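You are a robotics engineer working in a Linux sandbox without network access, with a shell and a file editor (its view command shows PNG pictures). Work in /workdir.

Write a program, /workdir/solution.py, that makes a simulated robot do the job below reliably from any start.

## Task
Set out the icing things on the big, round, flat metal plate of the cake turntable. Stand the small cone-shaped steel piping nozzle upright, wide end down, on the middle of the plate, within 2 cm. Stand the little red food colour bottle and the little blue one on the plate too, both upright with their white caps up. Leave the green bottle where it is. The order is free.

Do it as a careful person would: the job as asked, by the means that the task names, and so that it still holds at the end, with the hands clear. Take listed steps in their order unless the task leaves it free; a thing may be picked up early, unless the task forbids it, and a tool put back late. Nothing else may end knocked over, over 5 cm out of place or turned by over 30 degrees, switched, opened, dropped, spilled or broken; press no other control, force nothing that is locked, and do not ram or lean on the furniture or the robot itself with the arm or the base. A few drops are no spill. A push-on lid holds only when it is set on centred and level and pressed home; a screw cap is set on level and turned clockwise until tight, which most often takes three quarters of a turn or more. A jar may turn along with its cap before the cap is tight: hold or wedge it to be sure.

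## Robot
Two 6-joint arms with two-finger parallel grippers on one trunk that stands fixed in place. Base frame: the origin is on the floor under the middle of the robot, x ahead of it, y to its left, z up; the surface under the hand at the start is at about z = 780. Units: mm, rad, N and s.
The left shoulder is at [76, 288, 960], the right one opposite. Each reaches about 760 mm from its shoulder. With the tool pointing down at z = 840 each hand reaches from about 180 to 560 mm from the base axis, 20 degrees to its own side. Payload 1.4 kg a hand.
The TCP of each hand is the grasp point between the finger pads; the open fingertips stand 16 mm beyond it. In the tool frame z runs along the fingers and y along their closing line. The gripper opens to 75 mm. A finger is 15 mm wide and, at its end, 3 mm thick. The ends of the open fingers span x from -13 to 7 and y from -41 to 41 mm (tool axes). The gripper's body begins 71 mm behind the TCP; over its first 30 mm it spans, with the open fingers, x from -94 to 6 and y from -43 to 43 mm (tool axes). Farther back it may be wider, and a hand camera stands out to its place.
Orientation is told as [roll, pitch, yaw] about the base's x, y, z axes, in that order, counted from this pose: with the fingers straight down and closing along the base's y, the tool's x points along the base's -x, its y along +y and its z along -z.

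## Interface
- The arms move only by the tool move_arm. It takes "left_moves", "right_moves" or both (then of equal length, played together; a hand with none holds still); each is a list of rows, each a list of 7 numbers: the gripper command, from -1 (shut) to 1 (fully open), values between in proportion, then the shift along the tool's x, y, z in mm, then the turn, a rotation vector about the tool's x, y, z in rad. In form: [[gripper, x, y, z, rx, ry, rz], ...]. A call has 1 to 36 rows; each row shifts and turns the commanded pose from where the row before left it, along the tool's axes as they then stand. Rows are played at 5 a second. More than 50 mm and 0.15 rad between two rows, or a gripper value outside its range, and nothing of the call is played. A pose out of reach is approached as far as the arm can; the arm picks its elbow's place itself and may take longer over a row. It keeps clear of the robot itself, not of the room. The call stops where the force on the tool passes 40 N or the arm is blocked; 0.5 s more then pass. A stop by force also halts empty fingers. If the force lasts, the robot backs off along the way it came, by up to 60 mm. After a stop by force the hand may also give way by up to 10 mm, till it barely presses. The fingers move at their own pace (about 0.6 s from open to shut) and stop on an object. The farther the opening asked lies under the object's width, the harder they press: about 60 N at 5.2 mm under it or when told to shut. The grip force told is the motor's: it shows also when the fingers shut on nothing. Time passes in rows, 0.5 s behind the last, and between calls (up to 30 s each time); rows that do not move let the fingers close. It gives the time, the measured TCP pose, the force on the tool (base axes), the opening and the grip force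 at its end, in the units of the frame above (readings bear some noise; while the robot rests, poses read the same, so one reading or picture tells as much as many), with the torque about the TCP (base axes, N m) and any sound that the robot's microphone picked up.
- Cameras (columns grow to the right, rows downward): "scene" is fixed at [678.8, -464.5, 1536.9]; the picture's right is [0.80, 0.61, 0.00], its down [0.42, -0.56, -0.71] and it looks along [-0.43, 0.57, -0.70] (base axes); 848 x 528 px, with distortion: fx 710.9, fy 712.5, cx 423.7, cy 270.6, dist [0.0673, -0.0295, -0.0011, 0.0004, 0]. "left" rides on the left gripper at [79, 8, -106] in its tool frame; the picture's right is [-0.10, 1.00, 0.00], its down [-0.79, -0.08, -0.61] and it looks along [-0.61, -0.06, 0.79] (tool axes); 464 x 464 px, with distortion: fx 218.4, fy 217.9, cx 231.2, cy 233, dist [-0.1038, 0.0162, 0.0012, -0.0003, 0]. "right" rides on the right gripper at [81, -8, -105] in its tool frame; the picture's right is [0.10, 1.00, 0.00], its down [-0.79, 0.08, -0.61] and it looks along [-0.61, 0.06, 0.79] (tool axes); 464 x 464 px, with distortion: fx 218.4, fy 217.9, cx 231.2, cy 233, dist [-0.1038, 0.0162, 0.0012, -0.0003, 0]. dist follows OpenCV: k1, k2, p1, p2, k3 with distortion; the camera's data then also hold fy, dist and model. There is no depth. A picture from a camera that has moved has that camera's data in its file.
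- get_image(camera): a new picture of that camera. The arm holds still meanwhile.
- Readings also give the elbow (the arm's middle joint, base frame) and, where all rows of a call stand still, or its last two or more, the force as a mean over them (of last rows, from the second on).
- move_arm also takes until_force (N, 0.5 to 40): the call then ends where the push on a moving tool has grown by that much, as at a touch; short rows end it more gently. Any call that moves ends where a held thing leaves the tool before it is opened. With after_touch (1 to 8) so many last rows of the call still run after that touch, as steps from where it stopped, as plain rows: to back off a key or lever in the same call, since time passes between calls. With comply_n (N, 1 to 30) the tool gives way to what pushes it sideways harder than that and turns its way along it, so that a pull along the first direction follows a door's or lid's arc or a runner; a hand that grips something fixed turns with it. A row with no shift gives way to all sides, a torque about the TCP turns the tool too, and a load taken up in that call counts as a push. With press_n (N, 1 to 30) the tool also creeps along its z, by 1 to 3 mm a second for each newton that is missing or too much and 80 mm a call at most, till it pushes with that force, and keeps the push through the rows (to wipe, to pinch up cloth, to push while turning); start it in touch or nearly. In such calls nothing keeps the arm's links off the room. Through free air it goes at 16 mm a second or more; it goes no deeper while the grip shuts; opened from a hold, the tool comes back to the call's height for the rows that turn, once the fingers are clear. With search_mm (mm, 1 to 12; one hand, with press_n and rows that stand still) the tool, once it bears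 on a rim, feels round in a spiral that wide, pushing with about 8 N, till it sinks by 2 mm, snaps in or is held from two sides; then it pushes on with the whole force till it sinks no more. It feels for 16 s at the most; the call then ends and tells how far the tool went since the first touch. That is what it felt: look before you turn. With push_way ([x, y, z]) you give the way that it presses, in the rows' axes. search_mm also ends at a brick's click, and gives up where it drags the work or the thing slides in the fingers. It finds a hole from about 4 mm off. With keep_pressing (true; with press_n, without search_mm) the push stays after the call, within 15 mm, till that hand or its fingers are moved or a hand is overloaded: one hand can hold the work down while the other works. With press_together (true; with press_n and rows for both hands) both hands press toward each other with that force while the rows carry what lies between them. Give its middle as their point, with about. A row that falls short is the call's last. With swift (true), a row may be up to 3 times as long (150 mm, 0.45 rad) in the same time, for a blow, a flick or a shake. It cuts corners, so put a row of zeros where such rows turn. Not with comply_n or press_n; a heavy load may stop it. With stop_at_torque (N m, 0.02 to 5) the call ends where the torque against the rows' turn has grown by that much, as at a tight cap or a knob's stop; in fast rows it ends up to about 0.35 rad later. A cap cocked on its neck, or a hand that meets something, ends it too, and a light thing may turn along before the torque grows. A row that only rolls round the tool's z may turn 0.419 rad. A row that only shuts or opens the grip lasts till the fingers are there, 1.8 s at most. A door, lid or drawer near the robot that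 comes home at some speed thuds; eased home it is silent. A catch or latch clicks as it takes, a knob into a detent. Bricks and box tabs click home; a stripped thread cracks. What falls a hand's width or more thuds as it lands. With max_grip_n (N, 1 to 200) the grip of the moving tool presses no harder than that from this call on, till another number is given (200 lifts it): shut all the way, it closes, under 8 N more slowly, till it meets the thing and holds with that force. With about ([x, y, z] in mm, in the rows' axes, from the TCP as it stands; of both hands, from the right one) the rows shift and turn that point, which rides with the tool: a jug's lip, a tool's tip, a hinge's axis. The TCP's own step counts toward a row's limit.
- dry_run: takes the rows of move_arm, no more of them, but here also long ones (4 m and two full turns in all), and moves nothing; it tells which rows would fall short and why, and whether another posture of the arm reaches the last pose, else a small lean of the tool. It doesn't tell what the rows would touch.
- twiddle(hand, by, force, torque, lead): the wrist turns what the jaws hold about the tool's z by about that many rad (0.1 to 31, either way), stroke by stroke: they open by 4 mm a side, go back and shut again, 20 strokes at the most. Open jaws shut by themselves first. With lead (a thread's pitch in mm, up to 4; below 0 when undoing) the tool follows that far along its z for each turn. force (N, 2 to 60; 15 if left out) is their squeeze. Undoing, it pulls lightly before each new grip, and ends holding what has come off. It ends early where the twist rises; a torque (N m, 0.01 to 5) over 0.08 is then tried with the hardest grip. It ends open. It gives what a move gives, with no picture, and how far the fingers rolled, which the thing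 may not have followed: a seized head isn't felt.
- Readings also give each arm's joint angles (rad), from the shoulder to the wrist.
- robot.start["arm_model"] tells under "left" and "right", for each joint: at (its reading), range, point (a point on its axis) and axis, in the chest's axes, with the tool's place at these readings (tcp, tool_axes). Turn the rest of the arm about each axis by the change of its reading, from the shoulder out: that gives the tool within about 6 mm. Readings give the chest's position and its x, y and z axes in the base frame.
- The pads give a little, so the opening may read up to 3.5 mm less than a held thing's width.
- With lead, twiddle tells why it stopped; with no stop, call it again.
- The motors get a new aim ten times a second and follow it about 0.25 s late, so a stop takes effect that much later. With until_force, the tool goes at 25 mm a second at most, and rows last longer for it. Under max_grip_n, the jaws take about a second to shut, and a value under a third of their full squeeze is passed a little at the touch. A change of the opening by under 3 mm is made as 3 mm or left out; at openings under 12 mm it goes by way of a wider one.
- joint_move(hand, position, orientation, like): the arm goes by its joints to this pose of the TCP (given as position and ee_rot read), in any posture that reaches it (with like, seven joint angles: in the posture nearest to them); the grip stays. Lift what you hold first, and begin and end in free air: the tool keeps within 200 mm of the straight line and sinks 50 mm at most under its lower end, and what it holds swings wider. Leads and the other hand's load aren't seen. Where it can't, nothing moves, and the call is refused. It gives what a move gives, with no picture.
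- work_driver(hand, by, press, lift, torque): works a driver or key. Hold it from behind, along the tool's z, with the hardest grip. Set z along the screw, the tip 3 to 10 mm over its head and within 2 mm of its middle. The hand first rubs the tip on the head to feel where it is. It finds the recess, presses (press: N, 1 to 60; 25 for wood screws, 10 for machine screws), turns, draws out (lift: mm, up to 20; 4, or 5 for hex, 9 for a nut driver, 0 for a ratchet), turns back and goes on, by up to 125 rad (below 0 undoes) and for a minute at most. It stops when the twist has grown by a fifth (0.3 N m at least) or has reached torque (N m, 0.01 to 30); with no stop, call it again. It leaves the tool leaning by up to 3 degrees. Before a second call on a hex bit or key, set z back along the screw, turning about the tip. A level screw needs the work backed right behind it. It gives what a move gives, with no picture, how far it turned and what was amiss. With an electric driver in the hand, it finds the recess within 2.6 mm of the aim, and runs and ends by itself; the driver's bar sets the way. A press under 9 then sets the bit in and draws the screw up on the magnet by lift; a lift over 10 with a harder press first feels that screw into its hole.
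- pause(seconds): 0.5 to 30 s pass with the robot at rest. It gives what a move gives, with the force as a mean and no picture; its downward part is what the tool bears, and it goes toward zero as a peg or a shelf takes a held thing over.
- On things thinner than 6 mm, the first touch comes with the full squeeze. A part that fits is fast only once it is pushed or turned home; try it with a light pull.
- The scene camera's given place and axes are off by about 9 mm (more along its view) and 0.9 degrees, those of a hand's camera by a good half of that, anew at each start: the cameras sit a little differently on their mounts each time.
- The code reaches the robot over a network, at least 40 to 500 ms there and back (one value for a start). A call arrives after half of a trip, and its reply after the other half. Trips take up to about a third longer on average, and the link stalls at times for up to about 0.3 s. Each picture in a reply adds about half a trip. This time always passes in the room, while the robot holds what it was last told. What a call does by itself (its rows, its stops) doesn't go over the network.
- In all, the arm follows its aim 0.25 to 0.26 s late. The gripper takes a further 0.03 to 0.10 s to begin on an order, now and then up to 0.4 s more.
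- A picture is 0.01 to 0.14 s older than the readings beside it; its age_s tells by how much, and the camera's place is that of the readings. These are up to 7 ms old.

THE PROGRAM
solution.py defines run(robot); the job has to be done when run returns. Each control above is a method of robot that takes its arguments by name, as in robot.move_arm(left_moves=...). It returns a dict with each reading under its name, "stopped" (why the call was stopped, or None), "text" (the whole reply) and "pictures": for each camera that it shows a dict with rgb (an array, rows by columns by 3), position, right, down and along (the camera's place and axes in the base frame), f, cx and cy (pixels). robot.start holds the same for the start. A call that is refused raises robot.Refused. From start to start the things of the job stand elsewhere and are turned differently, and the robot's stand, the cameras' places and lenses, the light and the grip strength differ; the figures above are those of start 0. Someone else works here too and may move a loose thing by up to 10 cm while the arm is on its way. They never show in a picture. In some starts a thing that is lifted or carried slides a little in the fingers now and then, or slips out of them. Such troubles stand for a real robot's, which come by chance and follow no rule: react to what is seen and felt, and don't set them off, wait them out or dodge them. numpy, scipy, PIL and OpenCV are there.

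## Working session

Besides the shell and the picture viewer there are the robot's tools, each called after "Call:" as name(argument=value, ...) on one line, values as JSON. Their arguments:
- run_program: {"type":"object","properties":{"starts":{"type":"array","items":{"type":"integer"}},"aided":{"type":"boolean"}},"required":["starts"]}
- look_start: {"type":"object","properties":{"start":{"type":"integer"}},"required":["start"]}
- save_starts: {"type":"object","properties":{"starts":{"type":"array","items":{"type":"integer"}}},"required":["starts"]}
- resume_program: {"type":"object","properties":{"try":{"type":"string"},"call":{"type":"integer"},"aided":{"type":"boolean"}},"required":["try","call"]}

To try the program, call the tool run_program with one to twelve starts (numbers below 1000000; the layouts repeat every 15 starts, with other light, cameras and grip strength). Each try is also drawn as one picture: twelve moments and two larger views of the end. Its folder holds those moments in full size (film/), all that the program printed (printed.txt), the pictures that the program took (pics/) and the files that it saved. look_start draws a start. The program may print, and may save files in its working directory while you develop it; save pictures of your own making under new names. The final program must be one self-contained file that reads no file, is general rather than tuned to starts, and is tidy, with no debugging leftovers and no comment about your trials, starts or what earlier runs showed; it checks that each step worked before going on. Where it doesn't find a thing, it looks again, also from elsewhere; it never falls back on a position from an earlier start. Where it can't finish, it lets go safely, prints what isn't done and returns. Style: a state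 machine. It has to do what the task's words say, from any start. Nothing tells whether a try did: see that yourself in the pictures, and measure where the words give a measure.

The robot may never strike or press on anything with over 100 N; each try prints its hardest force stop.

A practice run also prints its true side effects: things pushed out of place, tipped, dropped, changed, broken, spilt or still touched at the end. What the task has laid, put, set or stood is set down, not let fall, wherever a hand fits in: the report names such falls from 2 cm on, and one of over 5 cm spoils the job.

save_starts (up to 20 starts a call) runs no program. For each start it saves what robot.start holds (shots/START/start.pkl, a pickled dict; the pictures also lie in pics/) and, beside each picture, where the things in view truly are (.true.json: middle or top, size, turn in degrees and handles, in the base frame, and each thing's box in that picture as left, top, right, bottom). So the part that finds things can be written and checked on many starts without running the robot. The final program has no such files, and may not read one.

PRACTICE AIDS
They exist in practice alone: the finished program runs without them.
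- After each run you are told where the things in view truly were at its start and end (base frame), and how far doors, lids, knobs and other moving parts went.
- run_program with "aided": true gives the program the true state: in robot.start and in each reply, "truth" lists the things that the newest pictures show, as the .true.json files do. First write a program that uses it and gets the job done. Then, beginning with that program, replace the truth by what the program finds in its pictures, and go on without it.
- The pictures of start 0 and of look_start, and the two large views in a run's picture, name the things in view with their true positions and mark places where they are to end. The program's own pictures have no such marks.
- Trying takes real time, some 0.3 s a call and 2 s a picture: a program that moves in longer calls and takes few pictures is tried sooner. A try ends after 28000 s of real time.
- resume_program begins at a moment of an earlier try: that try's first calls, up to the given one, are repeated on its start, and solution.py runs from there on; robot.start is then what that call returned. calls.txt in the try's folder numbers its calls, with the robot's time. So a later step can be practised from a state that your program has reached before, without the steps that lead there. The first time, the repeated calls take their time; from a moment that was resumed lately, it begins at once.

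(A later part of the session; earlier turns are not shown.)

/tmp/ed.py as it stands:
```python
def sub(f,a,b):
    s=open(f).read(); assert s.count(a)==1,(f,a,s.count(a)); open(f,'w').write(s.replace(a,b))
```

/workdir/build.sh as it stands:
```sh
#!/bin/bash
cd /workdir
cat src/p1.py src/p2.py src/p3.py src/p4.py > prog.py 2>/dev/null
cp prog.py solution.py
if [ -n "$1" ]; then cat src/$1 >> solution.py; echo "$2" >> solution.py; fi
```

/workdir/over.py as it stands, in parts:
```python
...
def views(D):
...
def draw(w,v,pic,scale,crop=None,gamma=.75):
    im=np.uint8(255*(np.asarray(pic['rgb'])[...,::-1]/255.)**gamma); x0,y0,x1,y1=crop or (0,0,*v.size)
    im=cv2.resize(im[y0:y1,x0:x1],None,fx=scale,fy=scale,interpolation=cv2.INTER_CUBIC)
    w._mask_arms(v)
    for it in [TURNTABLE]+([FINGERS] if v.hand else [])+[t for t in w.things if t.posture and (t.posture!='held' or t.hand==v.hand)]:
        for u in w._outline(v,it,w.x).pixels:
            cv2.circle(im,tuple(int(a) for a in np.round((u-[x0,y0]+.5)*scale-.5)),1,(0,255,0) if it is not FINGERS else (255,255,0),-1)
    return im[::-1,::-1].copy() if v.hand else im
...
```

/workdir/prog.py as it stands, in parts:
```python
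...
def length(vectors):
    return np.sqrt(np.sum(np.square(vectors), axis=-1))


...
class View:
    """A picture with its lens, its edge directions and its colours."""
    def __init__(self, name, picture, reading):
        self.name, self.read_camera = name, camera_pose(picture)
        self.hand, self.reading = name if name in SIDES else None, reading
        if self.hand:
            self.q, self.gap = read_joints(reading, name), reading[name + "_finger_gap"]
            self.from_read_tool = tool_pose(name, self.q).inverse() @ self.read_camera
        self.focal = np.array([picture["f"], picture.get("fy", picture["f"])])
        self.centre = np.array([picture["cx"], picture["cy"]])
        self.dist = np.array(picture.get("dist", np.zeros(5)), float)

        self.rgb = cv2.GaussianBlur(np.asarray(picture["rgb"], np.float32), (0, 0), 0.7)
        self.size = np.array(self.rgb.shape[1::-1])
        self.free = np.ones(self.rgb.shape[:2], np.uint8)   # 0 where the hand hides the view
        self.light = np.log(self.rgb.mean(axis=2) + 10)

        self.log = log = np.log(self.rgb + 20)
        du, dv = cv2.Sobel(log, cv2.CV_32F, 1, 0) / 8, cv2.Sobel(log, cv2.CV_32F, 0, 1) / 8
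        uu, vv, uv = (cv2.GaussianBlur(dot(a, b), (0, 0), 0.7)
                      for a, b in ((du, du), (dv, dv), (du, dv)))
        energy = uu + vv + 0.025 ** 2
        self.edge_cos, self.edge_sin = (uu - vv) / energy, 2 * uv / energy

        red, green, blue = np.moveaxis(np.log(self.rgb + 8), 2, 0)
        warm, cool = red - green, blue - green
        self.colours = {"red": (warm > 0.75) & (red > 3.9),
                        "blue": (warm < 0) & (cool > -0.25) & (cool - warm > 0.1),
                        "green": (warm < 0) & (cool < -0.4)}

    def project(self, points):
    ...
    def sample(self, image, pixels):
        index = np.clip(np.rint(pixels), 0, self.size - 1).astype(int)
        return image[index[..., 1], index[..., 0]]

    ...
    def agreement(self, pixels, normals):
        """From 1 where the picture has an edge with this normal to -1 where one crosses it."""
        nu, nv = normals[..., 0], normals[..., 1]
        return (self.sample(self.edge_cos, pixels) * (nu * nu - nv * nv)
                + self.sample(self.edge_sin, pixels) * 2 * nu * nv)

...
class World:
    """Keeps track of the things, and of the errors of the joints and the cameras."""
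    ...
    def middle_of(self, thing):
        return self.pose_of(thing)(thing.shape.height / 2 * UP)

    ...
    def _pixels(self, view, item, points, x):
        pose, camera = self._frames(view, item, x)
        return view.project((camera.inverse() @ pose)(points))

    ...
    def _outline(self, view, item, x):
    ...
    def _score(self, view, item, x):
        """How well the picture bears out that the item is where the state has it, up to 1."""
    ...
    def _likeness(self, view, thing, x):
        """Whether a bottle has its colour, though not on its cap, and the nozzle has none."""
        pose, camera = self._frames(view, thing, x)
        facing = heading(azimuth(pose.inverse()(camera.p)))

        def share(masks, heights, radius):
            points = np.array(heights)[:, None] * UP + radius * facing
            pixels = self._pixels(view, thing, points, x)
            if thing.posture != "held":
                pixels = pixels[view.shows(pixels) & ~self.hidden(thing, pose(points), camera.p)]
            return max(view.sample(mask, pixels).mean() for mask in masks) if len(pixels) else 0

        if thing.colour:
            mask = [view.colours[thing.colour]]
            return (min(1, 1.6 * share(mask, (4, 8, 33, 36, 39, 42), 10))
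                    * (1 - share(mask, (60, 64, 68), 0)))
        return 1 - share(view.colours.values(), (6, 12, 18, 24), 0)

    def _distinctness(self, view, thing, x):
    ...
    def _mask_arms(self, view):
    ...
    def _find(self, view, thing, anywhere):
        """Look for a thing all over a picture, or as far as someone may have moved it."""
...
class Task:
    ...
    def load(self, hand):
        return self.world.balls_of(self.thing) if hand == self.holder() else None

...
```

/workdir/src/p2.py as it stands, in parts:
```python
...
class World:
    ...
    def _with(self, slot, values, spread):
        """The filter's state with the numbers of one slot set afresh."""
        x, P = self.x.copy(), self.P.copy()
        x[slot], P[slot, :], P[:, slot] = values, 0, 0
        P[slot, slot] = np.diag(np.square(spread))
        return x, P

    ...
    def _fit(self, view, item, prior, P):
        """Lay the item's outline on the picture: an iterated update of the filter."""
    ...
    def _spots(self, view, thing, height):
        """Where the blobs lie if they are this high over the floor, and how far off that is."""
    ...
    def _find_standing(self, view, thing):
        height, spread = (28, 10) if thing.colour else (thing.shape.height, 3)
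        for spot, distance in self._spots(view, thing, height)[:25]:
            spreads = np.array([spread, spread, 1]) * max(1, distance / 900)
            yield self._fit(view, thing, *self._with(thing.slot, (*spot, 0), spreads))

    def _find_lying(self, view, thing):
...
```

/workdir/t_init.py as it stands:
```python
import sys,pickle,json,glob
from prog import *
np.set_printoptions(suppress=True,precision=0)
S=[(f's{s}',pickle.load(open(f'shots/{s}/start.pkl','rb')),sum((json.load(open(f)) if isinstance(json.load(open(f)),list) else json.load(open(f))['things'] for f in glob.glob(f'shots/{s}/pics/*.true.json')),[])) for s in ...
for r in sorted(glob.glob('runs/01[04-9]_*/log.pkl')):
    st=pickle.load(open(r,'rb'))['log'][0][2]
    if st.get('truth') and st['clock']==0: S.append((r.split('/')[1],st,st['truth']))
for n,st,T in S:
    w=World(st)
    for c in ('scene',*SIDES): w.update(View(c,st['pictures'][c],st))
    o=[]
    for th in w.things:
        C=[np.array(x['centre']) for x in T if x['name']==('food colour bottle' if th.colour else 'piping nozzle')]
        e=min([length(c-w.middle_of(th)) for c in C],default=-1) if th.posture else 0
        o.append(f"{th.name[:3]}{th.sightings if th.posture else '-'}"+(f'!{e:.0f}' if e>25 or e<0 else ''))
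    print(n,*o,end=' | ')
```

View /workdir/v/o.png

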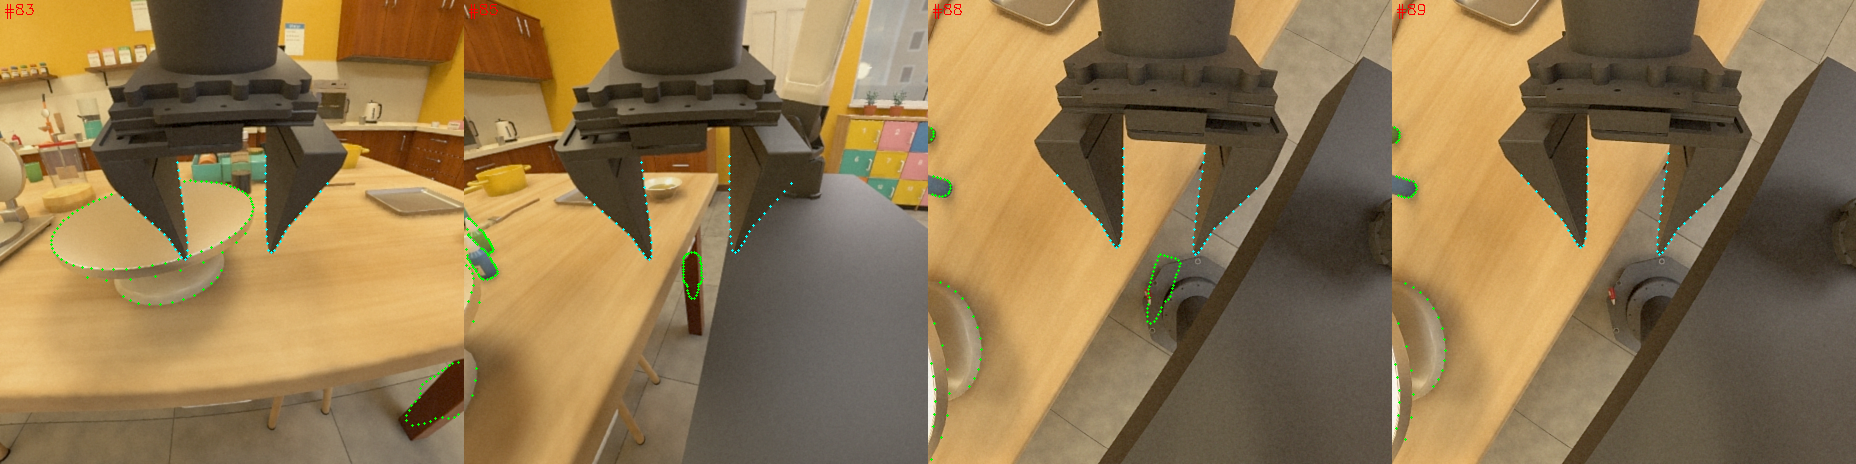

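```bash
cd /workdir && cat > t_col4.py <<'E'
import glob,pickle,sys,collections
from prog import *
from over import views
np.set_printoptions(suppress=True, linewidth=200, precision=2)
R=pickle.load(open('/tmp/col.pkl','rb'))
by=collections.defaultdict(list)
for r in R: by[r['run']].append(r)
out=[]
for run,rs in by.items():
    D=pickle.load(open(f'runs/{run}/log.pkl','rb')); V={(i,n):p for i,n,p,*_ in views(D)}
    for r in rs:
        L=np.log(cv2.GaussianBlur(np.float32(V[r['i'],r['cam']]['rgb']),(0,0),.7)[::3,::3]+8).reshape(-1,3)
        t=np.c_[L[:,0]-L[:,1],L[:,2]-L[:,1]]; ok=L.mean(1)>3.8
        r['est']=dict(med=np.median(t[ok],0),p10=np.array([np.percentile(t[ok,0],10),np.percentile(t[ok,1],90)]),p5=np.array([np.percentile(t[ok,0],5),np.percentile(t[ok,1],95)]),p20=np.array([np.percentile(t[ok,0],20),np.percentile(t[ok,1],80)]),none=np.zeros(2))
pickle.dump(R,open('/tmp/col4.pkl','wb'))
for e in ('none','med','p20','p10','p5'):
    B=np.array([np.median(r['body'],0)[:2]-r['est'][e] for r in R if r['k']==1]); C=np.array([np.median(r['cap'],0)[:2]-r['est'][e] for r in R])
    q=[0,1,50,99,100]
    print(e,'blue warm',np.percentile(B[:,0],q),'cap warm',np.percentile(C[:,0],q),'blue c-w',np.percentile(B[:,1]-B[:,0],q),'cap c-w',np.percentile(C[:,1]-C[:,0],q))
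for cam in ('scene','left','right'):
    B=np.array([np.median(r['body'],0)[:2] for r in R if r['k']==1 and r['cam']==cam]); C=np.array([np.median(r['cap'],0)[:2] for r in R if r['cam']==cam])
    print(cam,len(B),'blue warm',np.percentile(B[:,0],q),'cap warm',np.percentile(C[:,0],q),'blue c-w',np.percentile(B[:,1]-B[:,0],q),'cap c-w',np.percentile(C[:,1]-C[:,0],q))
E
python3 t_col4.py
```

```text
none blue warm [-0.43 -0.35 -0.2  -0.1  -0.06] cap warm [0.01 0.03 0.16 0.26 0.31] blue c-w [-0.05  0.02  0.29  0.64  0.79] cap c-w [-0.88 -0.71 -0.45 -0.11 -0.03]
med blue warm [-0.67 -0.6  -0.47 -0.29 -0.27] cap warm [-0.25 -0.21 -0.1   0.05  0.09] blue c-w [0.49 0.53 1.12 1.47 1.61] cap c-w [-0.37 -0.18  0.34  0.71  0.81]
p20 blue warm [-0.55 -0.53 -0.37 -0.23 -0.19] cap warm [-0.17 -0.14  0.01  0.12  0.16] blue c-w [0.19 0.29 0.83 1.27 1.37] cap c-w [-0.57 -0.44  0.04  0.47  0.55]
p10 blue warm [-0.5  -0.44 -0.32 -0.17 -0.13] cap warm [-0.12 -0.06  0.05  0.17  0.19] blue c-w [0.11 0.19 0.67 0.99 1.13] cap c-w [-0.68 -0.54 -0.09  0.26  0.32]
p5 blue warm [-0.46 -0.4  -0.28 -0.01  0.06] cap warm [-0.07 -0.01  0.09  0.31  0.36] blue c-w [0.06 0.11 0.55 0.86 1.01] cap c-w [-0.77 -0.65 -0.2   0.12  0.18]
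scene 48 blue warm [-0.28 -0.27 -0.18 -0.13 -0.12] cap warm [0.03 0.06 0.17 0.23 0.25] blue c-w [0.08 0.08 0.3  0.44 0.47] cap c-w [-0.7  -0.69 -0.47 -0.26 -0.21]
left 155 blue warm [-0.34 -0.32 -0.19 -0.11 -0.1 ] cap warm [0.01 0.08 0.16 0.23 0.27] blue c-w [0.01 0.03 0.21 0.56 0.6 ] cap c-w [-0.75 -0.67 -0.5  -0.24 -0.1 ]
right 213 blue warm [-0.43 -0.37 -0.2  -0.07 -0.06] cap warm [0.01 0.02 0.14 0.29 0.31] blue c-w [-0.05  0.    0.35  0.67  0.79] cap c-w [-0.88 -0.76 -0.35 -0.06 -0.03]
```

```bash
cd /workdir && cp prog.py /tmp/prog_old.py && python3 - <<'E'
import sys; sys.path.insert(0,'/tmp')
from ed import sub
sub('src/p2.py','''                        "blue": (warm < 0) & (cool > -0.25) & (cool - warm > 0.1),
                        "green": (warm < 0) & (cool < -0.4)}
''','''                        "blue": (warm < -0.02) & (cool > -0.25),
                        "green": (warm < -0.02) & (cool < -0.4)}
        self.vivid = self.colours["red"] | (warm < -0.08)   # neither white nor steel
''')
sub('src/p2.py','''        def share(masks, heights, radius):''','''        def share(mask, heights, radius):''')
sub('src/p2.py','''            return max(view.sample(mask, pixels).mean() for mask in masks) if len(pixels) else 0
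''','''            return view.sample(mask, pixels).mean() if len(pixels) else 0
''')
sub('src/p2.py','''            mask = [view.colours[thing.colour]]
            return (min(1, 1.6 * share(mask, (4, 8, 33, 36, 39, 42), 10))
                    * (1 - share(mask, (60, 64, 68), 0)))
        return 1 - share(view.colours.values(), (6, 12, 18, 24), 0)
''','''            return (min(1, 1.6 * share(view.colours[thing.colour], (4, 8, 33, 36, 39, 42), 10))
                    * (1 - share(view.vivid, (60, 64, 68), 0)))
        return 1 - share(view.vivid, (6, 12, 18, 24), 0)
''')
E
./build.sh && cat > t_col5.py <<'E'
import glob,pickle,sys,importlib.util
sys.path.insert(0,'/tmp')
import prog as new, prog_old as old, numpy as np, collections
from over import views
def world_at(M,D,ws):
    w=M.World(D['log'][0][2]); w.x,w.P=ws[0].copy(),ws[1].copy(); w.plate_known=True
    for th,s in zip(w.things,ws[2]): th.posture,th.floor,th.hand,th.sightings=s
    return w
C=collections.Counter()
fs=sorted(glob.glob('runs/01[89]*/log.pkl')+glob.glob('runs/02*/log.pkl'))
for f in fs[int(sys.argv[1])::2]:
    D=pickle.load(open(f,'rb'))
    for i,name,pic,r,ws,truth in views(D)[:60]:
        res=[]
        for M in (old,new):
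            w=world_at(M,D,ws); th=w.blue
            if th.posture!='standing' or th.sightings<2: break
            v=M.View(name,pic,r); w._mask_arms(v); o=w._outline(v,th,w.x); at=w.middle_of(th)
            vis=o.share>.7 and v.agreement(o.pixels,o.normals).mean()>.5
            th.posture=None; th.sightings=0
            ok=w._find(v,th,True)
            res.append(('vis' if vis else 'hid')+('-none' if not ok else '-ok' if M.length(w.middle_of(th)-at)<25 else '-WRONG'))
        if res:
            C[tuple(res)]+=1
            if res[0]!=res[1] and res[1][-2:]!='ok' or 'WRONG' in res[1]: print(f.split('/')[1],i,name,res)
print(C)
E
(timeout 560 python3 t_col5.py 0 > /tmp/a0 & timeout 560 python3 t_col5.py 1 > /tmp/a1; wait); cat /tmp/a0 /tmp/a1
```

```text
018_start31 76 right ['vis-ok', 'vis-none']
018_start38 25 left ['vis-WRONG', 'vis-WRONG']
018_start38 52 right ['vis-WRONG', 'vis-WRONG']
019_start41 33 left ['vis-ok', 'vis-none']
019_start41 56 right ['vis-none', 'vis-WRONG']
019_start41 63 right ['vis-ok', 'vis-none']
Counter({('hid-none', 'hid-none'): 231, ('vis-ok', 'vis-ok'): 163, ('vis-none', 'vis-none'): 16, ('hid-ok', 'hid-ok'): 12, ('vis-none', 'vis-ok'): 5, ('vis-ok', 'vis-none'): 3, ('vis-WRONG', 'vis-WRONG'): 2, ('vis-none', 'vis-WRONG'): 1, ('vis-WRONG', 'vis-ok'): 1})
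018_start35 63 left ['vis-WRONG', 'vis-WRONG']
019_start40 27 left ['hid-none', 'hid-WRONG']
019_start43 75 right ['vis-none', 'vis-WRONG']
020_start46 64 right ['vis-WRONG', 'vis-WRONG']
021_start50 110 right ['vis-WRONG', 'vis-WRONG']
021_start53 52 left ['vis-WRONG', 'vis-WRONG']
Counter({('hid-none', 'hid-none'): 252, ('vis-ok', 'vis-ok'): 182, ('vis-none', 'vis-none'): 20, ('hid-ok', 'hid-ok'): 14, ('vis-none', 'vis-ok'): 5, ('vis-WRONG', 'vis-WRONG'): 4, ('hid-none', 'hid-WRONG'): 1, ('vis-none', 'vis-WRONG'): 1, ('hid-none', 'hid-ok'): 1})
```

```bash
cd /workdir && cat > t_col6.py <<'E'
import glob,pickle,sys
from prog import *
from over import views,world_at,draw
np.set_printoptions(suppress=True, linewidth=200, precision=2)
cases=[('018_start31',76),('018_start38',25),('019_start41',33),('019_start41',56),('019_start41',63),('018_start35',63),('019_start40',27),('019_start43',75),('020_start46',64),('021_start50',110),('021_start53',52),('021_start58',70)]
ims=[]
for run,k in cases:
    D=pickle.load(open(f'runs/{run}/log.pkl','rb'))
    for i,name,pic,r,ws,truth in views(D):
        if i!=k: continue
        w=world_at(D,ws); th=w.blue; v=View(name,pic,r); w._mask_arms(v); at=w.middle_of(th); s0=w._score(v,th,w.x); l0=w._likeness(v,th,w.x)
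        c=w._pixels(v,th,np.array([[0,0,35.]]),w.x)[0]
        th.posture=None; th.sightings=0; ok=w._find(v,th,True)
        print(run,i,'was',at,'score %.2f like %.2f'%(s0,l0),(th.posture,w.middle_of(th),'%.2f'%w._score(v,th,w.x)) if ok else None)
        x0,y0=np.clip(c.astype(int)-60,0,v.size-120)
        a=draw(w,v,pic,2,(x0,y0,x0+120,y0+120)); m=cv2.resize(np.uint8(v.colours['blue']*255)[y0:y0+120,x0:x0+120],None,fx=2,fy=2,interpolation=0)[::-1,::-1]
        ims.append(np.vstack([a,np.dstack([m]*3)]))
cv2.imwrite('v/o.png',np.vstack([np.hstack(ims[:6]),np.hstack(ims[6:])]))
E
python3 t_col6.py
```

```text
018_start31 76 was [ 641.94 -195.22  817.  ] score 0.87 like 1.00 None
018_start38 25 was [ 637.89 -155.71  817.  ] score 0.67 like 1.00 ('standing', array([ 664.11, -167.85,  817.  ]), '0.48')
019_start41 33 was [ 752.01 -102.    817.  ] score 0.72 like 1.00 None
019_start41 56 was [ 751.64 -101.76  817.  ] score 0.81 like 1.00 ('standing', array([ 783.22, -101.98,  817.  ]), '0.50')
019_start41 63 was [ 751.99 -101.43  817.  ] score 0.87 like 1.00 None
018_start35 63 was [ 523.42 -117.66  817.  ] score 0.87 like 1.00 ('standing', array([ 549.75, -141.8 ,  817.  ]), '0.51')
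019_start40 27 was [ 594.66 -250.66  817.  ] score 0.10 like 0.36 ('standing', array([ 625.24, -277.05,  817.  ]), '0.62')
019_start43 75 was [556.46 130.79 911.  ] score 0.82 like 1.00 ('standing', array([571.88, 159.47, 911.  ]), '0.48')
020_start46 64 was [ 639.05 -200.83  817.  ] score 0.89 like 1.00 ('standing', array([ 761.95, -140.91,  817.  ]), '0.48')
021_start50 110 was [ 524.09 -118.56  817.  ] score 0.88 like 1.00 ('standing', array([674.35, -50.31, 817.  ]), '0.46')
021_start53 52 was [ 635.14 -155.07  817.  ] score 0.71 like 1.00 ('standing', array([ 665.34, -167.95,  817.  ]), '0.50')
021_start58 70 was [ 677.93 -107.93  817.  ] score -0.05 like 1.00 ('standing', array([673.09, -97.46, 817.  ]), '0.75')
```

View /workdir/v/o.png

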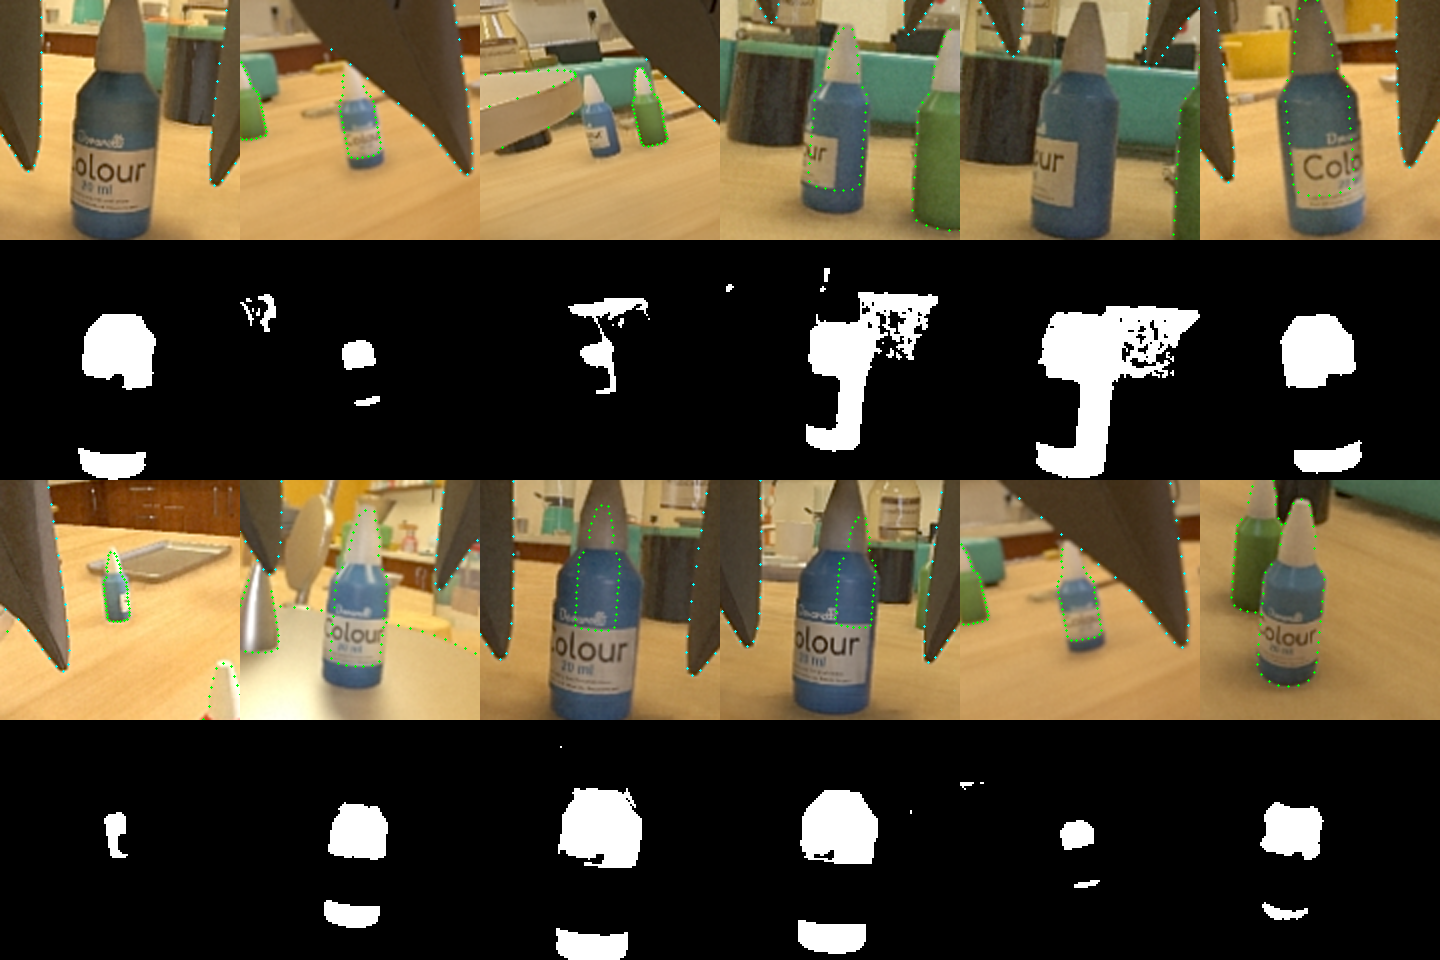

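```bash
cd /workdir && python3 - <<'E'
import pickle,numpy as np
R=pickle.load(open('/tmp/col.pkl','rb'))
B=np.array([np.median(r['body'],0) for r in R if r['k']==1]); print(np.percentile(B[:,0]+B[:,1],[0,1,5,50,100]).round(2))
import sys; sys.path.insert(0,'/tmp')
from ed import sub
sub('src/p2.py','''"blue": (warm < -0.02) & (cool > -0.25),''','''"blue": (warm < -0.02) & (warm + cool > -0.45),''')
sub('src/p2.py','''        height, spread = (28, 10) if thing.colour else (thing.shape.height, 3)
        for spot, distance in self._spots(view, thing, height)[:25]:
            spreads = np.array([spread, spread, 1]) * max(1, distance / 900)
            yield self._fit(view, thing, *self._with(thing.slot, (*spot, 0), spreads))
''','''        """A bottle's blob is all of its body, or only what is above the label."""
        heights, spread = ((28, 36, 43), 10) if thing.colour else ((thing.shape.height,), 3)
        for height in heights:
            for spot, distance in self._spots(view, thing, height)[:25 // len(heights)]:
                spreads = np.array([spread, spread, 1]) * max(1, distance / 900)
                yield self._fit(view, thing, *self._with(thing.slot, (*spot, 0), spreads))
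''')
E
./build.sh; sed -i 's/th=w.blue$/th=getattr(w,sys.argv[2])/' t_col5.py
(timeout 280 python3 t_col5.py 0 blue > /tmp/a0 & timeout 280 python3 t_col5.py 1 blue > /tmp/a1; wait); cat /tmp/a0 /tmp/a1;(timeout 280 python3 t_col5.py 0 red > /tmp/a0 & timeout 280 python3 t_col5.py 1 red > /tmp/a1; wait); cat /tmp/a0 /tmp/a1
```

```text
[-0.31 -0.27 -0.24 -0.1   0.03]
020_start47 5 left ['vis-none', 'vis-WRONG']
Counter({('hid-none', 'hid-none'): 230, ('vis-ok', 'vis-ok'): 166, ('vis-none', 'vis-ok'): 13, ('hid-ok', 'hid-ok'): 12, ('vis-none', 'vis-none'): 8, ('vis-WRONG', 'vis-ok'): 3, ('hid-none', 'hid-ok'): 1, ('vis-none', 'vis-WRONG'): 1})
019_start40 27 left ['hid-none', 'hid-WRONG']
Counter({('hid-none', 'hid-none'): 251, ('vis-ok', 'vis-ok'): 182, ('vis-none', 'vis-ok'): 16, ('hid-ok', 'hid-ok'): 14, ('vis-none', 'vis-none'): 10, ('vis-WRONG', 'vis-ok'): 4, ('hid-none', 'hid-ok'): 2, ('hid-none', 'hid-WRONG'): 1})
019_start41 7 left ['vis-WRONG', 'vis-WRONG']
020_start45 61 right ['hid-WRONG', 'hid-WRONG']
021_start55 3 left ['hid-WRONG', 'hid-WRONG']
Counter({('hid-none', 'hid-none'): 222, ('vis-ok', 'vis-ok'): 200, ('hid-ok', 'hid-ok'): 16, ('vis-none', 'vis-none'): 11, ('vis-WRONG', 'vis-ok'): 4, ('vis-none', 'vis-ok'): 3, ('hid-none', 'hid-ok'): 2, ('hid-WRONG', 'hid-WRONG'): 2, ('vis-WRONG', 'vis-WRONG'): 1})
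020_start44 52 left ['hid-WRONG', 'hid-WRONG']
Counter({('vis-ok', 'vis-ok'): 248, ('hid-none', 'hid-none'): 167, ('hid-ok', 'hid-ok'): 29, ('vis-none', 'vis-none'): 12, ('hid-none', 'hid-ok'): 5, ('vis-WRONG', 'vis-ok'): 4, ('vis-none', 'vis-ok'): 4, ('hid-WRONG', 'hid-WRONG'): 1})
```

```bash
cd /workdir && (timeout 500 python3 t_init.py > /tmp/a0 & timeout 500 python3 t_hole2.py > /tmp/a1; wait); cat /tmp/a0; echo; tail -14 /tmp/a1; ./build.sh devlog.py; tail -5 solution.py; awk 'length>100' prog.py
```

```text
s0 red2 blu2 gre- pip1 | s1 red2 blu1 gre1!91 pip2 | s2 red1 blu2 gre- pip- | s3 red3 blu2 gre- pip2 | s4 red2 blu1!29 gre1 pip1!367 | s5 red1 blu2 gre- pip1 | s6 red1 blu2 gre1 pip2 | s7 red3 blu1 gre1!168 pip3 | s8 red2 blu2 gre1!201 pip2 | s9 red3 blu3 gre1 pip2 | s10 red3 blu2 gre1!142 pip2 | s11 red2 blu1 gre1 pip- | s12 red2 blu2 gre1 pip1 | s13 red2 blu1 gre1 pip1 | s14 red2 blu2 gre1 pip2 | s15 red2 blu2 gre- pip- | s16 red2 blu2 gre3!84 pip3 | s17 red2 blu2 gre3!237 pip3 | s18 red3 blu2 gre1!235 pip2 | s19 red2 blu2 gre1 pip2 | 010_start0 red2 blu2 gre- pip1 | 010_start1 red2 blu1 gre1!91 pip2 | 010_start14 red2 blu2 gre1 pip2 | 010_start4 red2 blu1!29 gre1 pip1!367 | 014_start30 red2 blu2 gre- pip1 | 014_start34 red2 blu2 gre1 pip1 | 014_start42 red2 blu3 gre1 pip2 | 018_start31 red1 blu2 gre1!93 pip2 | 018_start32 red3 blu3 gre1!230 pip3 | 018_start33 red3 blu3 gre1!250 pip3 | 018_start35 red2 blu2 gre1 pip2 | 018_start36 red1 blu2 gre2 pip2 | 018_start37 red3 blu1 gre1 pip2 | 018_start38 red3 blu3 gre- pip3 | 018_start49 red2 blu2 gre1 pip2 | 019_start39 red3 blu3 gre1 pip2 | 019_start40 red3 blu2 gre1!174 pip2 | 019_start41 red3 blu1 gre1 pip1 | 019_start43 red1 blu1 gre1 pip2 | 019_start44 red1 blu1 gre1 pip2 | 019_start46 red1 blu1 gre2!94 pip1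 | 019_start51 red1 blu2 gre1 pip1 | 019_start59 red2 blu2 gre1 pip2 | 
019_start43 77 [ 67.73 373.05   0.91   0.91   0.     0.5 ] 1.0
019_start46 24 [ 87.91 172.82   0.75   0.75   0.     0.36] 1.0
0 8 0 39 old [0.21 0.33 0.41] new [0.62 0.64 0.66] dist [1. 1. 1.]
0 8 1 1 old [0.59 0.59 0.59] new [0.7 0.7 0.7] dist [0.44 0.44 0.44]
8 14 0 12 old [0.44 0.56 0.61] new [0.69 0.72 0.74] dist [1. 1. 1.]
14 20 0 5 old [0.45 0.5  0.56] new [0.64 0.67 0.73] dist [1. 1. 1.]
20 30 0 44 old [0.49 0.54 0.6 ] new [0.25 0.62 0.69] dist [0.5 1.  1. ]
20 30 1 1 old [0.75 0.75 0.75] new [0.77 0.77 0.77] dist [0.72 0.72 0.72]
30 40 0 31 old [0.46 0.52 0.61] new [0.52 0.57 0.63] dist [1. 1. 1.]
30 40 1 1 old [0.77 0.77 0.77] new [0.65 0.65 0.65] dist [1. 1. 1.]
40 50 0 32 old [0.52 0.73 0.78] new [0.52 0.73 0.78] dist [0.34 0.93 1.  ]
50 60 0 38 old [0.5  0.66 0.81] new [0.5  0.66 0.81] dist [0.57 1.   1.  ]
60 90 0 86 old [0.56 0.74 0.81] new [0.56 0.74 0.81] dist [-0.04  0.41  0.65]
60 90 1 5 old [0.62 0.65 0.82] new [0.62 0.65 0.82] dist [0.38 0.54 0.59]
    try: t.run()
    except Exception: say(traceback.format_exc()); builtins.print(traceback.format_exc()[-300:])
    builtins.print('states', len(seq), 'pics', len(WS), 'real', round(time.time() - t0), NOTES)
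    pickle.dump(dict(log=LOG, worlds=WS, aims=AIMS), open('log.pkl', 'wb'))
```

```bash
cd /workdir && cat src/p1.py
```

```text
"""Stand the piping nozzle and the red and blue bottles on the cake turntable.

The program is a state machine (class Task) on top of four helpers:
  World    fits the known shapes to the pictures. One Kalman filter holds where the
           things are, and how far the joints and cameras are off their readings.
  Room     tells how close a hand would come to anything.
  Planner  picks hand, grip and route, so that one grip serves to take and to set down.
  Arms     turns poses into rows of move_arm.
Units are mm and rad, in the base frame unless said otherwise.
"""
import itertools
import math
from contextlib import suppress
from dataclasses import dataclass, replace
from enum import Enum, auto

import cv2
import numpy as np
from scipy.spatial.distance import cdist
from scipy.spatial.transform import Rotation

# ---------------------------------------------------------------- geometry

UP = np.array([0.0, 0.0, 1.0])


def rot_x(angle):
    c, s = math.cos(angle), math.sin(angle)
    return np.array([[1, 0, 0], [0, c, -s], [0, s, c]])


def rot_y(angle):
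    c, s = math.cos(angle), math.sin(angle)
    return np.array([[c, 0, s], [0, 1, 0], [-s, 0, c]])


def rot_z(angle):
    c, s = math.cos(angle), math.sin(angle)
    return np.array([[c, -s, 0], [s, c, 0], [0, 0, 1]])


def heading(angle):
    """The level unit vector at this angle from the base's x."""
    return np.array([math.cos(angle), math.sin(angle), 0.0])


def azimuth(vector):
    return math.atan2(vector[1], vector[0])


def length(vectors):
    return np.sqrt(np.sum(np.square(vectors), axis=-1))


def dot(a, b):
    return np.sum(a * b, axis=-1)


def ring(count):
    """Level unit vectors, evenly spread round the circle."""
    angles = np.linspace(0, 2 * np.pi, count, endpoint=False)
    return np.stack([np.cos(angles), np.sin(angles), np.zeros(count)], axis=1)


def grid(*axes):
    return np.stack(np.meshgrid(*axes, indexing="ij"), axis=-1).reshape(-1, len(axes))


class Pose:
    """A place p and a turn R."""

    def __init__(self, p, R=np.eye(3)):
        self.p, self.R = np.asarray(p, float), R

    def __call__(self, points):
        return np.asarray(points) @ self.R.T + self.p

    def __matmul__(self, other):
        return Pose(self(other.p), self.R @ other.R)

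    def inverse(self):
        return Pose(-self.p @ self.R, self.R.T)

    def shifted(self, shift):
        return Pose(self.p + shift, self.R)

    def backed_off(self, distance):
        """Drawn back along its own z."""
        return self.shifted(-distance * self.R[:, 2])

    def turn_to(self, other):
        return Rotation.from_matrix(self.R.T @ other.R).as_rotvec()

    def distance(self, other):
        """The shift, or what the turn amounts to at a finger's length, whichever is more."""
        return max(length(other.p - self.p), 50 * length(self.turn_to(other)))

    def steps_to(self, other, shift, turn):
        """Poses on the straight way to the other, at most this far apart."""
        way, axis = other.p - self.p, self.turn_to(other)
        count = max(1, math.ceil(length(way) / shift), math.ceil(length(axis) / turn))
        return [Pose(self.p + t * way, self.R @ Rotation.from_rotvec(t * axis).as_matrix())
                for t in np.arange(1, count + 1) / count]


# ---------------------------------------------------------------- the robot's build

SIDES = {"left": 1, "right": -1}
OTHER_HAND = {"left": "right", "right": "left"}
FINGERS_DOWN = np.diag([-1.0, 1.0, -1.0])
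UPPER_ARM = 264.0
FOREARM = np.array([-60.0, 0.0, 245.0])
WRIST_LINK = 74.0
WRIST_TO_TCP = np.array([44.2, 0.0, 166.3])
LONGEST_REACH = 513.0
JOINT_LOW = np.array([-2.583, -1.536, 0.42, -1.536, 0.035, -2.059])
JOINT_HIGH = np.array([3.019, 2.059, 3.054, 1.536, 3.107, 2.059])
FULL_GAP = 75.0

CAMERA_PLACE = np.array([80.0, 0.0, -106.0])    # in tool axes
PAD = np.array([-2.0, 0.0, 8.0])                # where a gripped thing's axis is to pass
TIP_CORNERS = np.array([(6.0, 0.0, 16.0), (-8.0, 0.0, 16.0)])

# Sections of a finger: tool z, the tool x of its slanted edge, and its thickness.
FINGER_SECTIONS = np.array([(-66, -92, 25), (-56, -92, 23), (-47, -75, 21), (-35, -50, 16),
                            (-22, -37, 11), (-7, -27, 7), (10, -13, 4), (16, -8, 3)], float)
# The edges of a finger that its camera sees: tool x, distance outward from the pad, tool z.
FINGER_OUTLINE = np.array([
    (6.4, 21.7, -47), (6.4, 11, -21.6), (5.7, 7.4, -10.7), (5.8, 2.8, 14.9), (5.8, 0.2, 16.2),
    (-5.2, 0.2, 16.2), (-13, 0.1, 8), (-27.5, 0.7, -8.7), (-45.1, 1.7, -30.1)])


def arm_base(hand):
    return np.array([60.0, 300.0 * SIDES[hand], 960.0])


def tool_axes(yaw, pitch):
    """Fingers leaning by pitch from straight down towards yaw, closing on a level line."""
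    return rot_z(yaw) @ rot_y(-pitch) @ FINGERS_DOWN


def on_finger(points, side, gap):
    """Points of a finger, in tool axes."""
    return (points + (0, gap / 2, 0)) * (1, side, 1)


def finger_skin():
    points = []
    for z in np.linspace(-66, 16, 13):
        edge, thickness = (np.interp(z, *FINGER_SECTIONS[:, (0, k)].T) for k in (1, 2))
        points.append(grid(np.linspace(edge, 6, 2 + int(-edge / 14)), (0, thickness), (z,)))
    return np.concatenate(points)


def body_balls():
    """Centres and radii that cover the gripper's body and its camera, in tool axes."""
    box = grid(np.linspace(-88, 0, 6), np.linspace(-37, 37, 5), (-64, -80, -95))
    others = np.array([(-44, 0, -110, 32), (-44, 0, -135, 32), (10, 0, -124, 12),
                       (35, 0, -124, 12), (60, 0, -124, 14), (88, 8, -117, 18), (88, -8, -117, 18)])
    return np.r_[box, others[:, :3]], np.r_[np.full(len(box), 8.0), others[:, 3]]


FINGER_SKIN = finger_skin()
BODY_CENTRES, BODY_RADII = body_balls()


def arm_links(hand, q):
    """The elbow, the forearm's end, the wrist and the tool at these joint angles."""
    side = SIDES[hand]
    R = rot_z(-side * q[0])
    shoulder = arm_base(hand) + 20 * R[:, 0]
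    R = R @ rot_y(q[1])
    elbow = shoulder + UPPER_ARM * R[:, 2]
    R = R @ rot_y(q[2])
    forearm_end = elbow + R @ FOREARM
    R = R @ rot_y(q[3])
    wrist = Pose(forearm_end + WRIST_LINK * R[:, 2], R)
    R = R @ rot_x(side * (math.pi / 2 - q[4])) @ rot_z(-side * q[5])
    return elbow, forearm_end, wrist, Pose(wrist.p + R @ WRIST_TO_TCP, R)


def tool_pose(hand, q):
    return arm_links(hand, q)[3]


def arm_balls(hand, q, gap):
    """Centres and radii of balls that cover the forearm, the wrist and the hand."""
    elbow, forearm_end, wrist, tool = arm_links(hand, q)
    forearm = np.linspace(elbow, forearm_end, 7)
    fingers = np.concatenate([on_finger(FINGER_SKIN, side, gap) for side in (1, -1)])
    return (np.r_[forearm, wrist([(0, 0, 0), (-50, 0, 0)]), tool(BODY_CENTRES), tool(fingers)],
            np.r_[np.full(9, 42.0), BODY_RADII, np.zeros(len(fingers))])


def joint_angles(hand, pose):
    """The joint angles that give this tool pose, or None where it lies too far off."""
    side = SIDES[hand]
    wrist = pose.p - pose.R @ WRIST_TO_TCP - arm_base(hand)
    swing = azimuth(wrist)
    M = rot_z(-swing) @ pose.R
    lean = math.atan2(M[0, 2], M[2, 2]) % (2 * math.pi)
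    out = math.hypot(wrist[0], wrist[1]) - 20 - WRIST_LINK * math.sin(lean)
    up = wrist[2] - WRIST_LINK * math.cos(lean)
    reach, forearm = math.hypot(out, up), math.hypot(*FOREARM)
    if not 100 < reach < LONGEST_REACH:
        return None
    bend = math.acos((reach ** 2 - UPPER_ARM ** 2 - forearm ** 2) / (2 * UPPER_ARM * forearm))
    shoulder = math.atan2(out, up) - math.atan2(forearm * math.sin(bend),
                                                UPPER_ARM + forearm * math.cos(bend))
    elbow = bend + math.atan2(-FOREARM[0], FOREARM[2])
    return np.array([-side * swing, shoulder, elbow, lean - shoulder - elbow,
                     math.pi / 2 + side * math.asin(np.clip(M[1, 2], -1, 1)),
                     -side * math.atan2(M[1, 0], M[1, 1])])


def read_pose(reading, hand):
    turn = Rotation.from_euler("xyz", reading[hand + "_ee_rot"]).as_matrix()
    return Pose(reading[hand + "_position"], turn @ FINGERS_DOWN)


def read_joints(reading, hand):
    """The six joints that move; the third of the seven readings is a dummy."""
    return np.delete(np.array(reading[hand + "_joint angles"], float), 2)


# ---------------------------------------------------------------- the things' shapes

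TABLE_Z = 780.0
PLATE_UNDERSIDE_Z = 862.0
PLATE_Z = 874.0
PLATE_RADIUS = 130.0
FOOT_RADIUS = 85.0
# Radius, underside and top of the plate, and of the discs that cover its foot and stem.
TURNTABLE_DISCS = ((PLATE_RADIUS, PLATE_UNDERSIDE_Z, PLATE_Z), (FOOT_RADIUS, TABLE_Z, TABLE_Z + 14),
                   (60, TABLE_Z, TABLE_Z + 30), (35, TABLE_Z, PLATE_UNDERSIDE_Z))


@dataclass(frozen=True)
class Shape:
    """A round thing. Profiles and balls are (radius, height over its base)."""
    profiles: tuple     # of its convex parts, from the base up
    balls: tuple        # that fill it, for clearance and for what it hides
    widths: tuple       # (height, what the gripper reads there), where it tapers
    droop: float        # slope of its axis when it lies on its side
    grips: tuple        # (height of the grip, how little it is liked, openings to come in with)
    lying_grips: tuple  # heights at which it is taken when it lies
    lying_force: float  # of that grip; a lying cone shoots out of a hard one

    @property
    def height(self):
        return self.profiles[-1][-1][1]

    def width_at(self, height):
        return np.interp(height, *zip(*self.widths))

    def height_at(self, width):
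        heights, widths = zip(*self.widths[::-1])
        return np.interp(width, widths, heights)

    def balls_at(self, pose):
        radii, heights = np.array(self.balls, float).T
        return pose(heights[:, None] * UP), radii

    def lying_pose(self, spot, angle):
        """With the rim of its base on this spot, and its top pointing at this azimuth."""
        return Pose(spot + self.width_at(0) / 2 * UP,
                    rot_z(angle) @ rot_y(math.pi / 2 + self.droop))


BOTTLE = Shape(
    profiles=(((12, 0), (12.5, 2), (12.5, 42), (7.4, 50)), ((7.4, 50), (7, 60), (3.1, 74))),
    balls=((13, 12), (13, 22), (13, 31), (13, 39), (8, 53), (7, 62), (5, 70)),
    widths=((42, 25), (50, 14.8), (60, 14), (74, 6)),
    droop=0.0,
    grips=((28, 0, (56, 40)), (38, 0.9, (56, 40)), (61, 4, (44, 30))),
    lying_grips=(24, 34),
    lying_force=20)
NOZZLE = Shape(
    profiles=(((12.2, 0), (12.2, 4.5), (3.7, 42.5)),),
    balls=((12, 10), (9.5, 19), (7, 29), (5, 38)),
    widths=((0, 22), (42.5, 7)),
    droop=0.175,
    grips=((16, 0, (50, 38)), (21, 1.2, (50, 38)), (27, 3, (46, 36))),
    lying_grips=(11, 15),
    lying_force=7)
NOZZLE_HOLE = 2.8       # radius of the opening in its tip


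class Thing:
    """One of the small things. Its three numbers in the filter mean, by its posture:
    standing: x and y of its base;  lying: those and the azimuth of its axis;
    held: tool x and z of its base and its turn about the tool's y."""

    def __init__(self, name, shape, colour, slot):
        self.name, self.shape, self.colour, self.slot = name, shape, colour, slot
        self.posture = None     # None while it isn't known where it is
        self.floor = TABLE_Z    # height of what it rests on
        self.hand = None        # that holds it
        self.sightings = 0      # pictures that have shown it there since it was last missed
        self.last_place = None  # kept when it is lost
        self.may_lie = False    # whether it is also looked for on its side
        self.dropped = False    # since it was last set down
```

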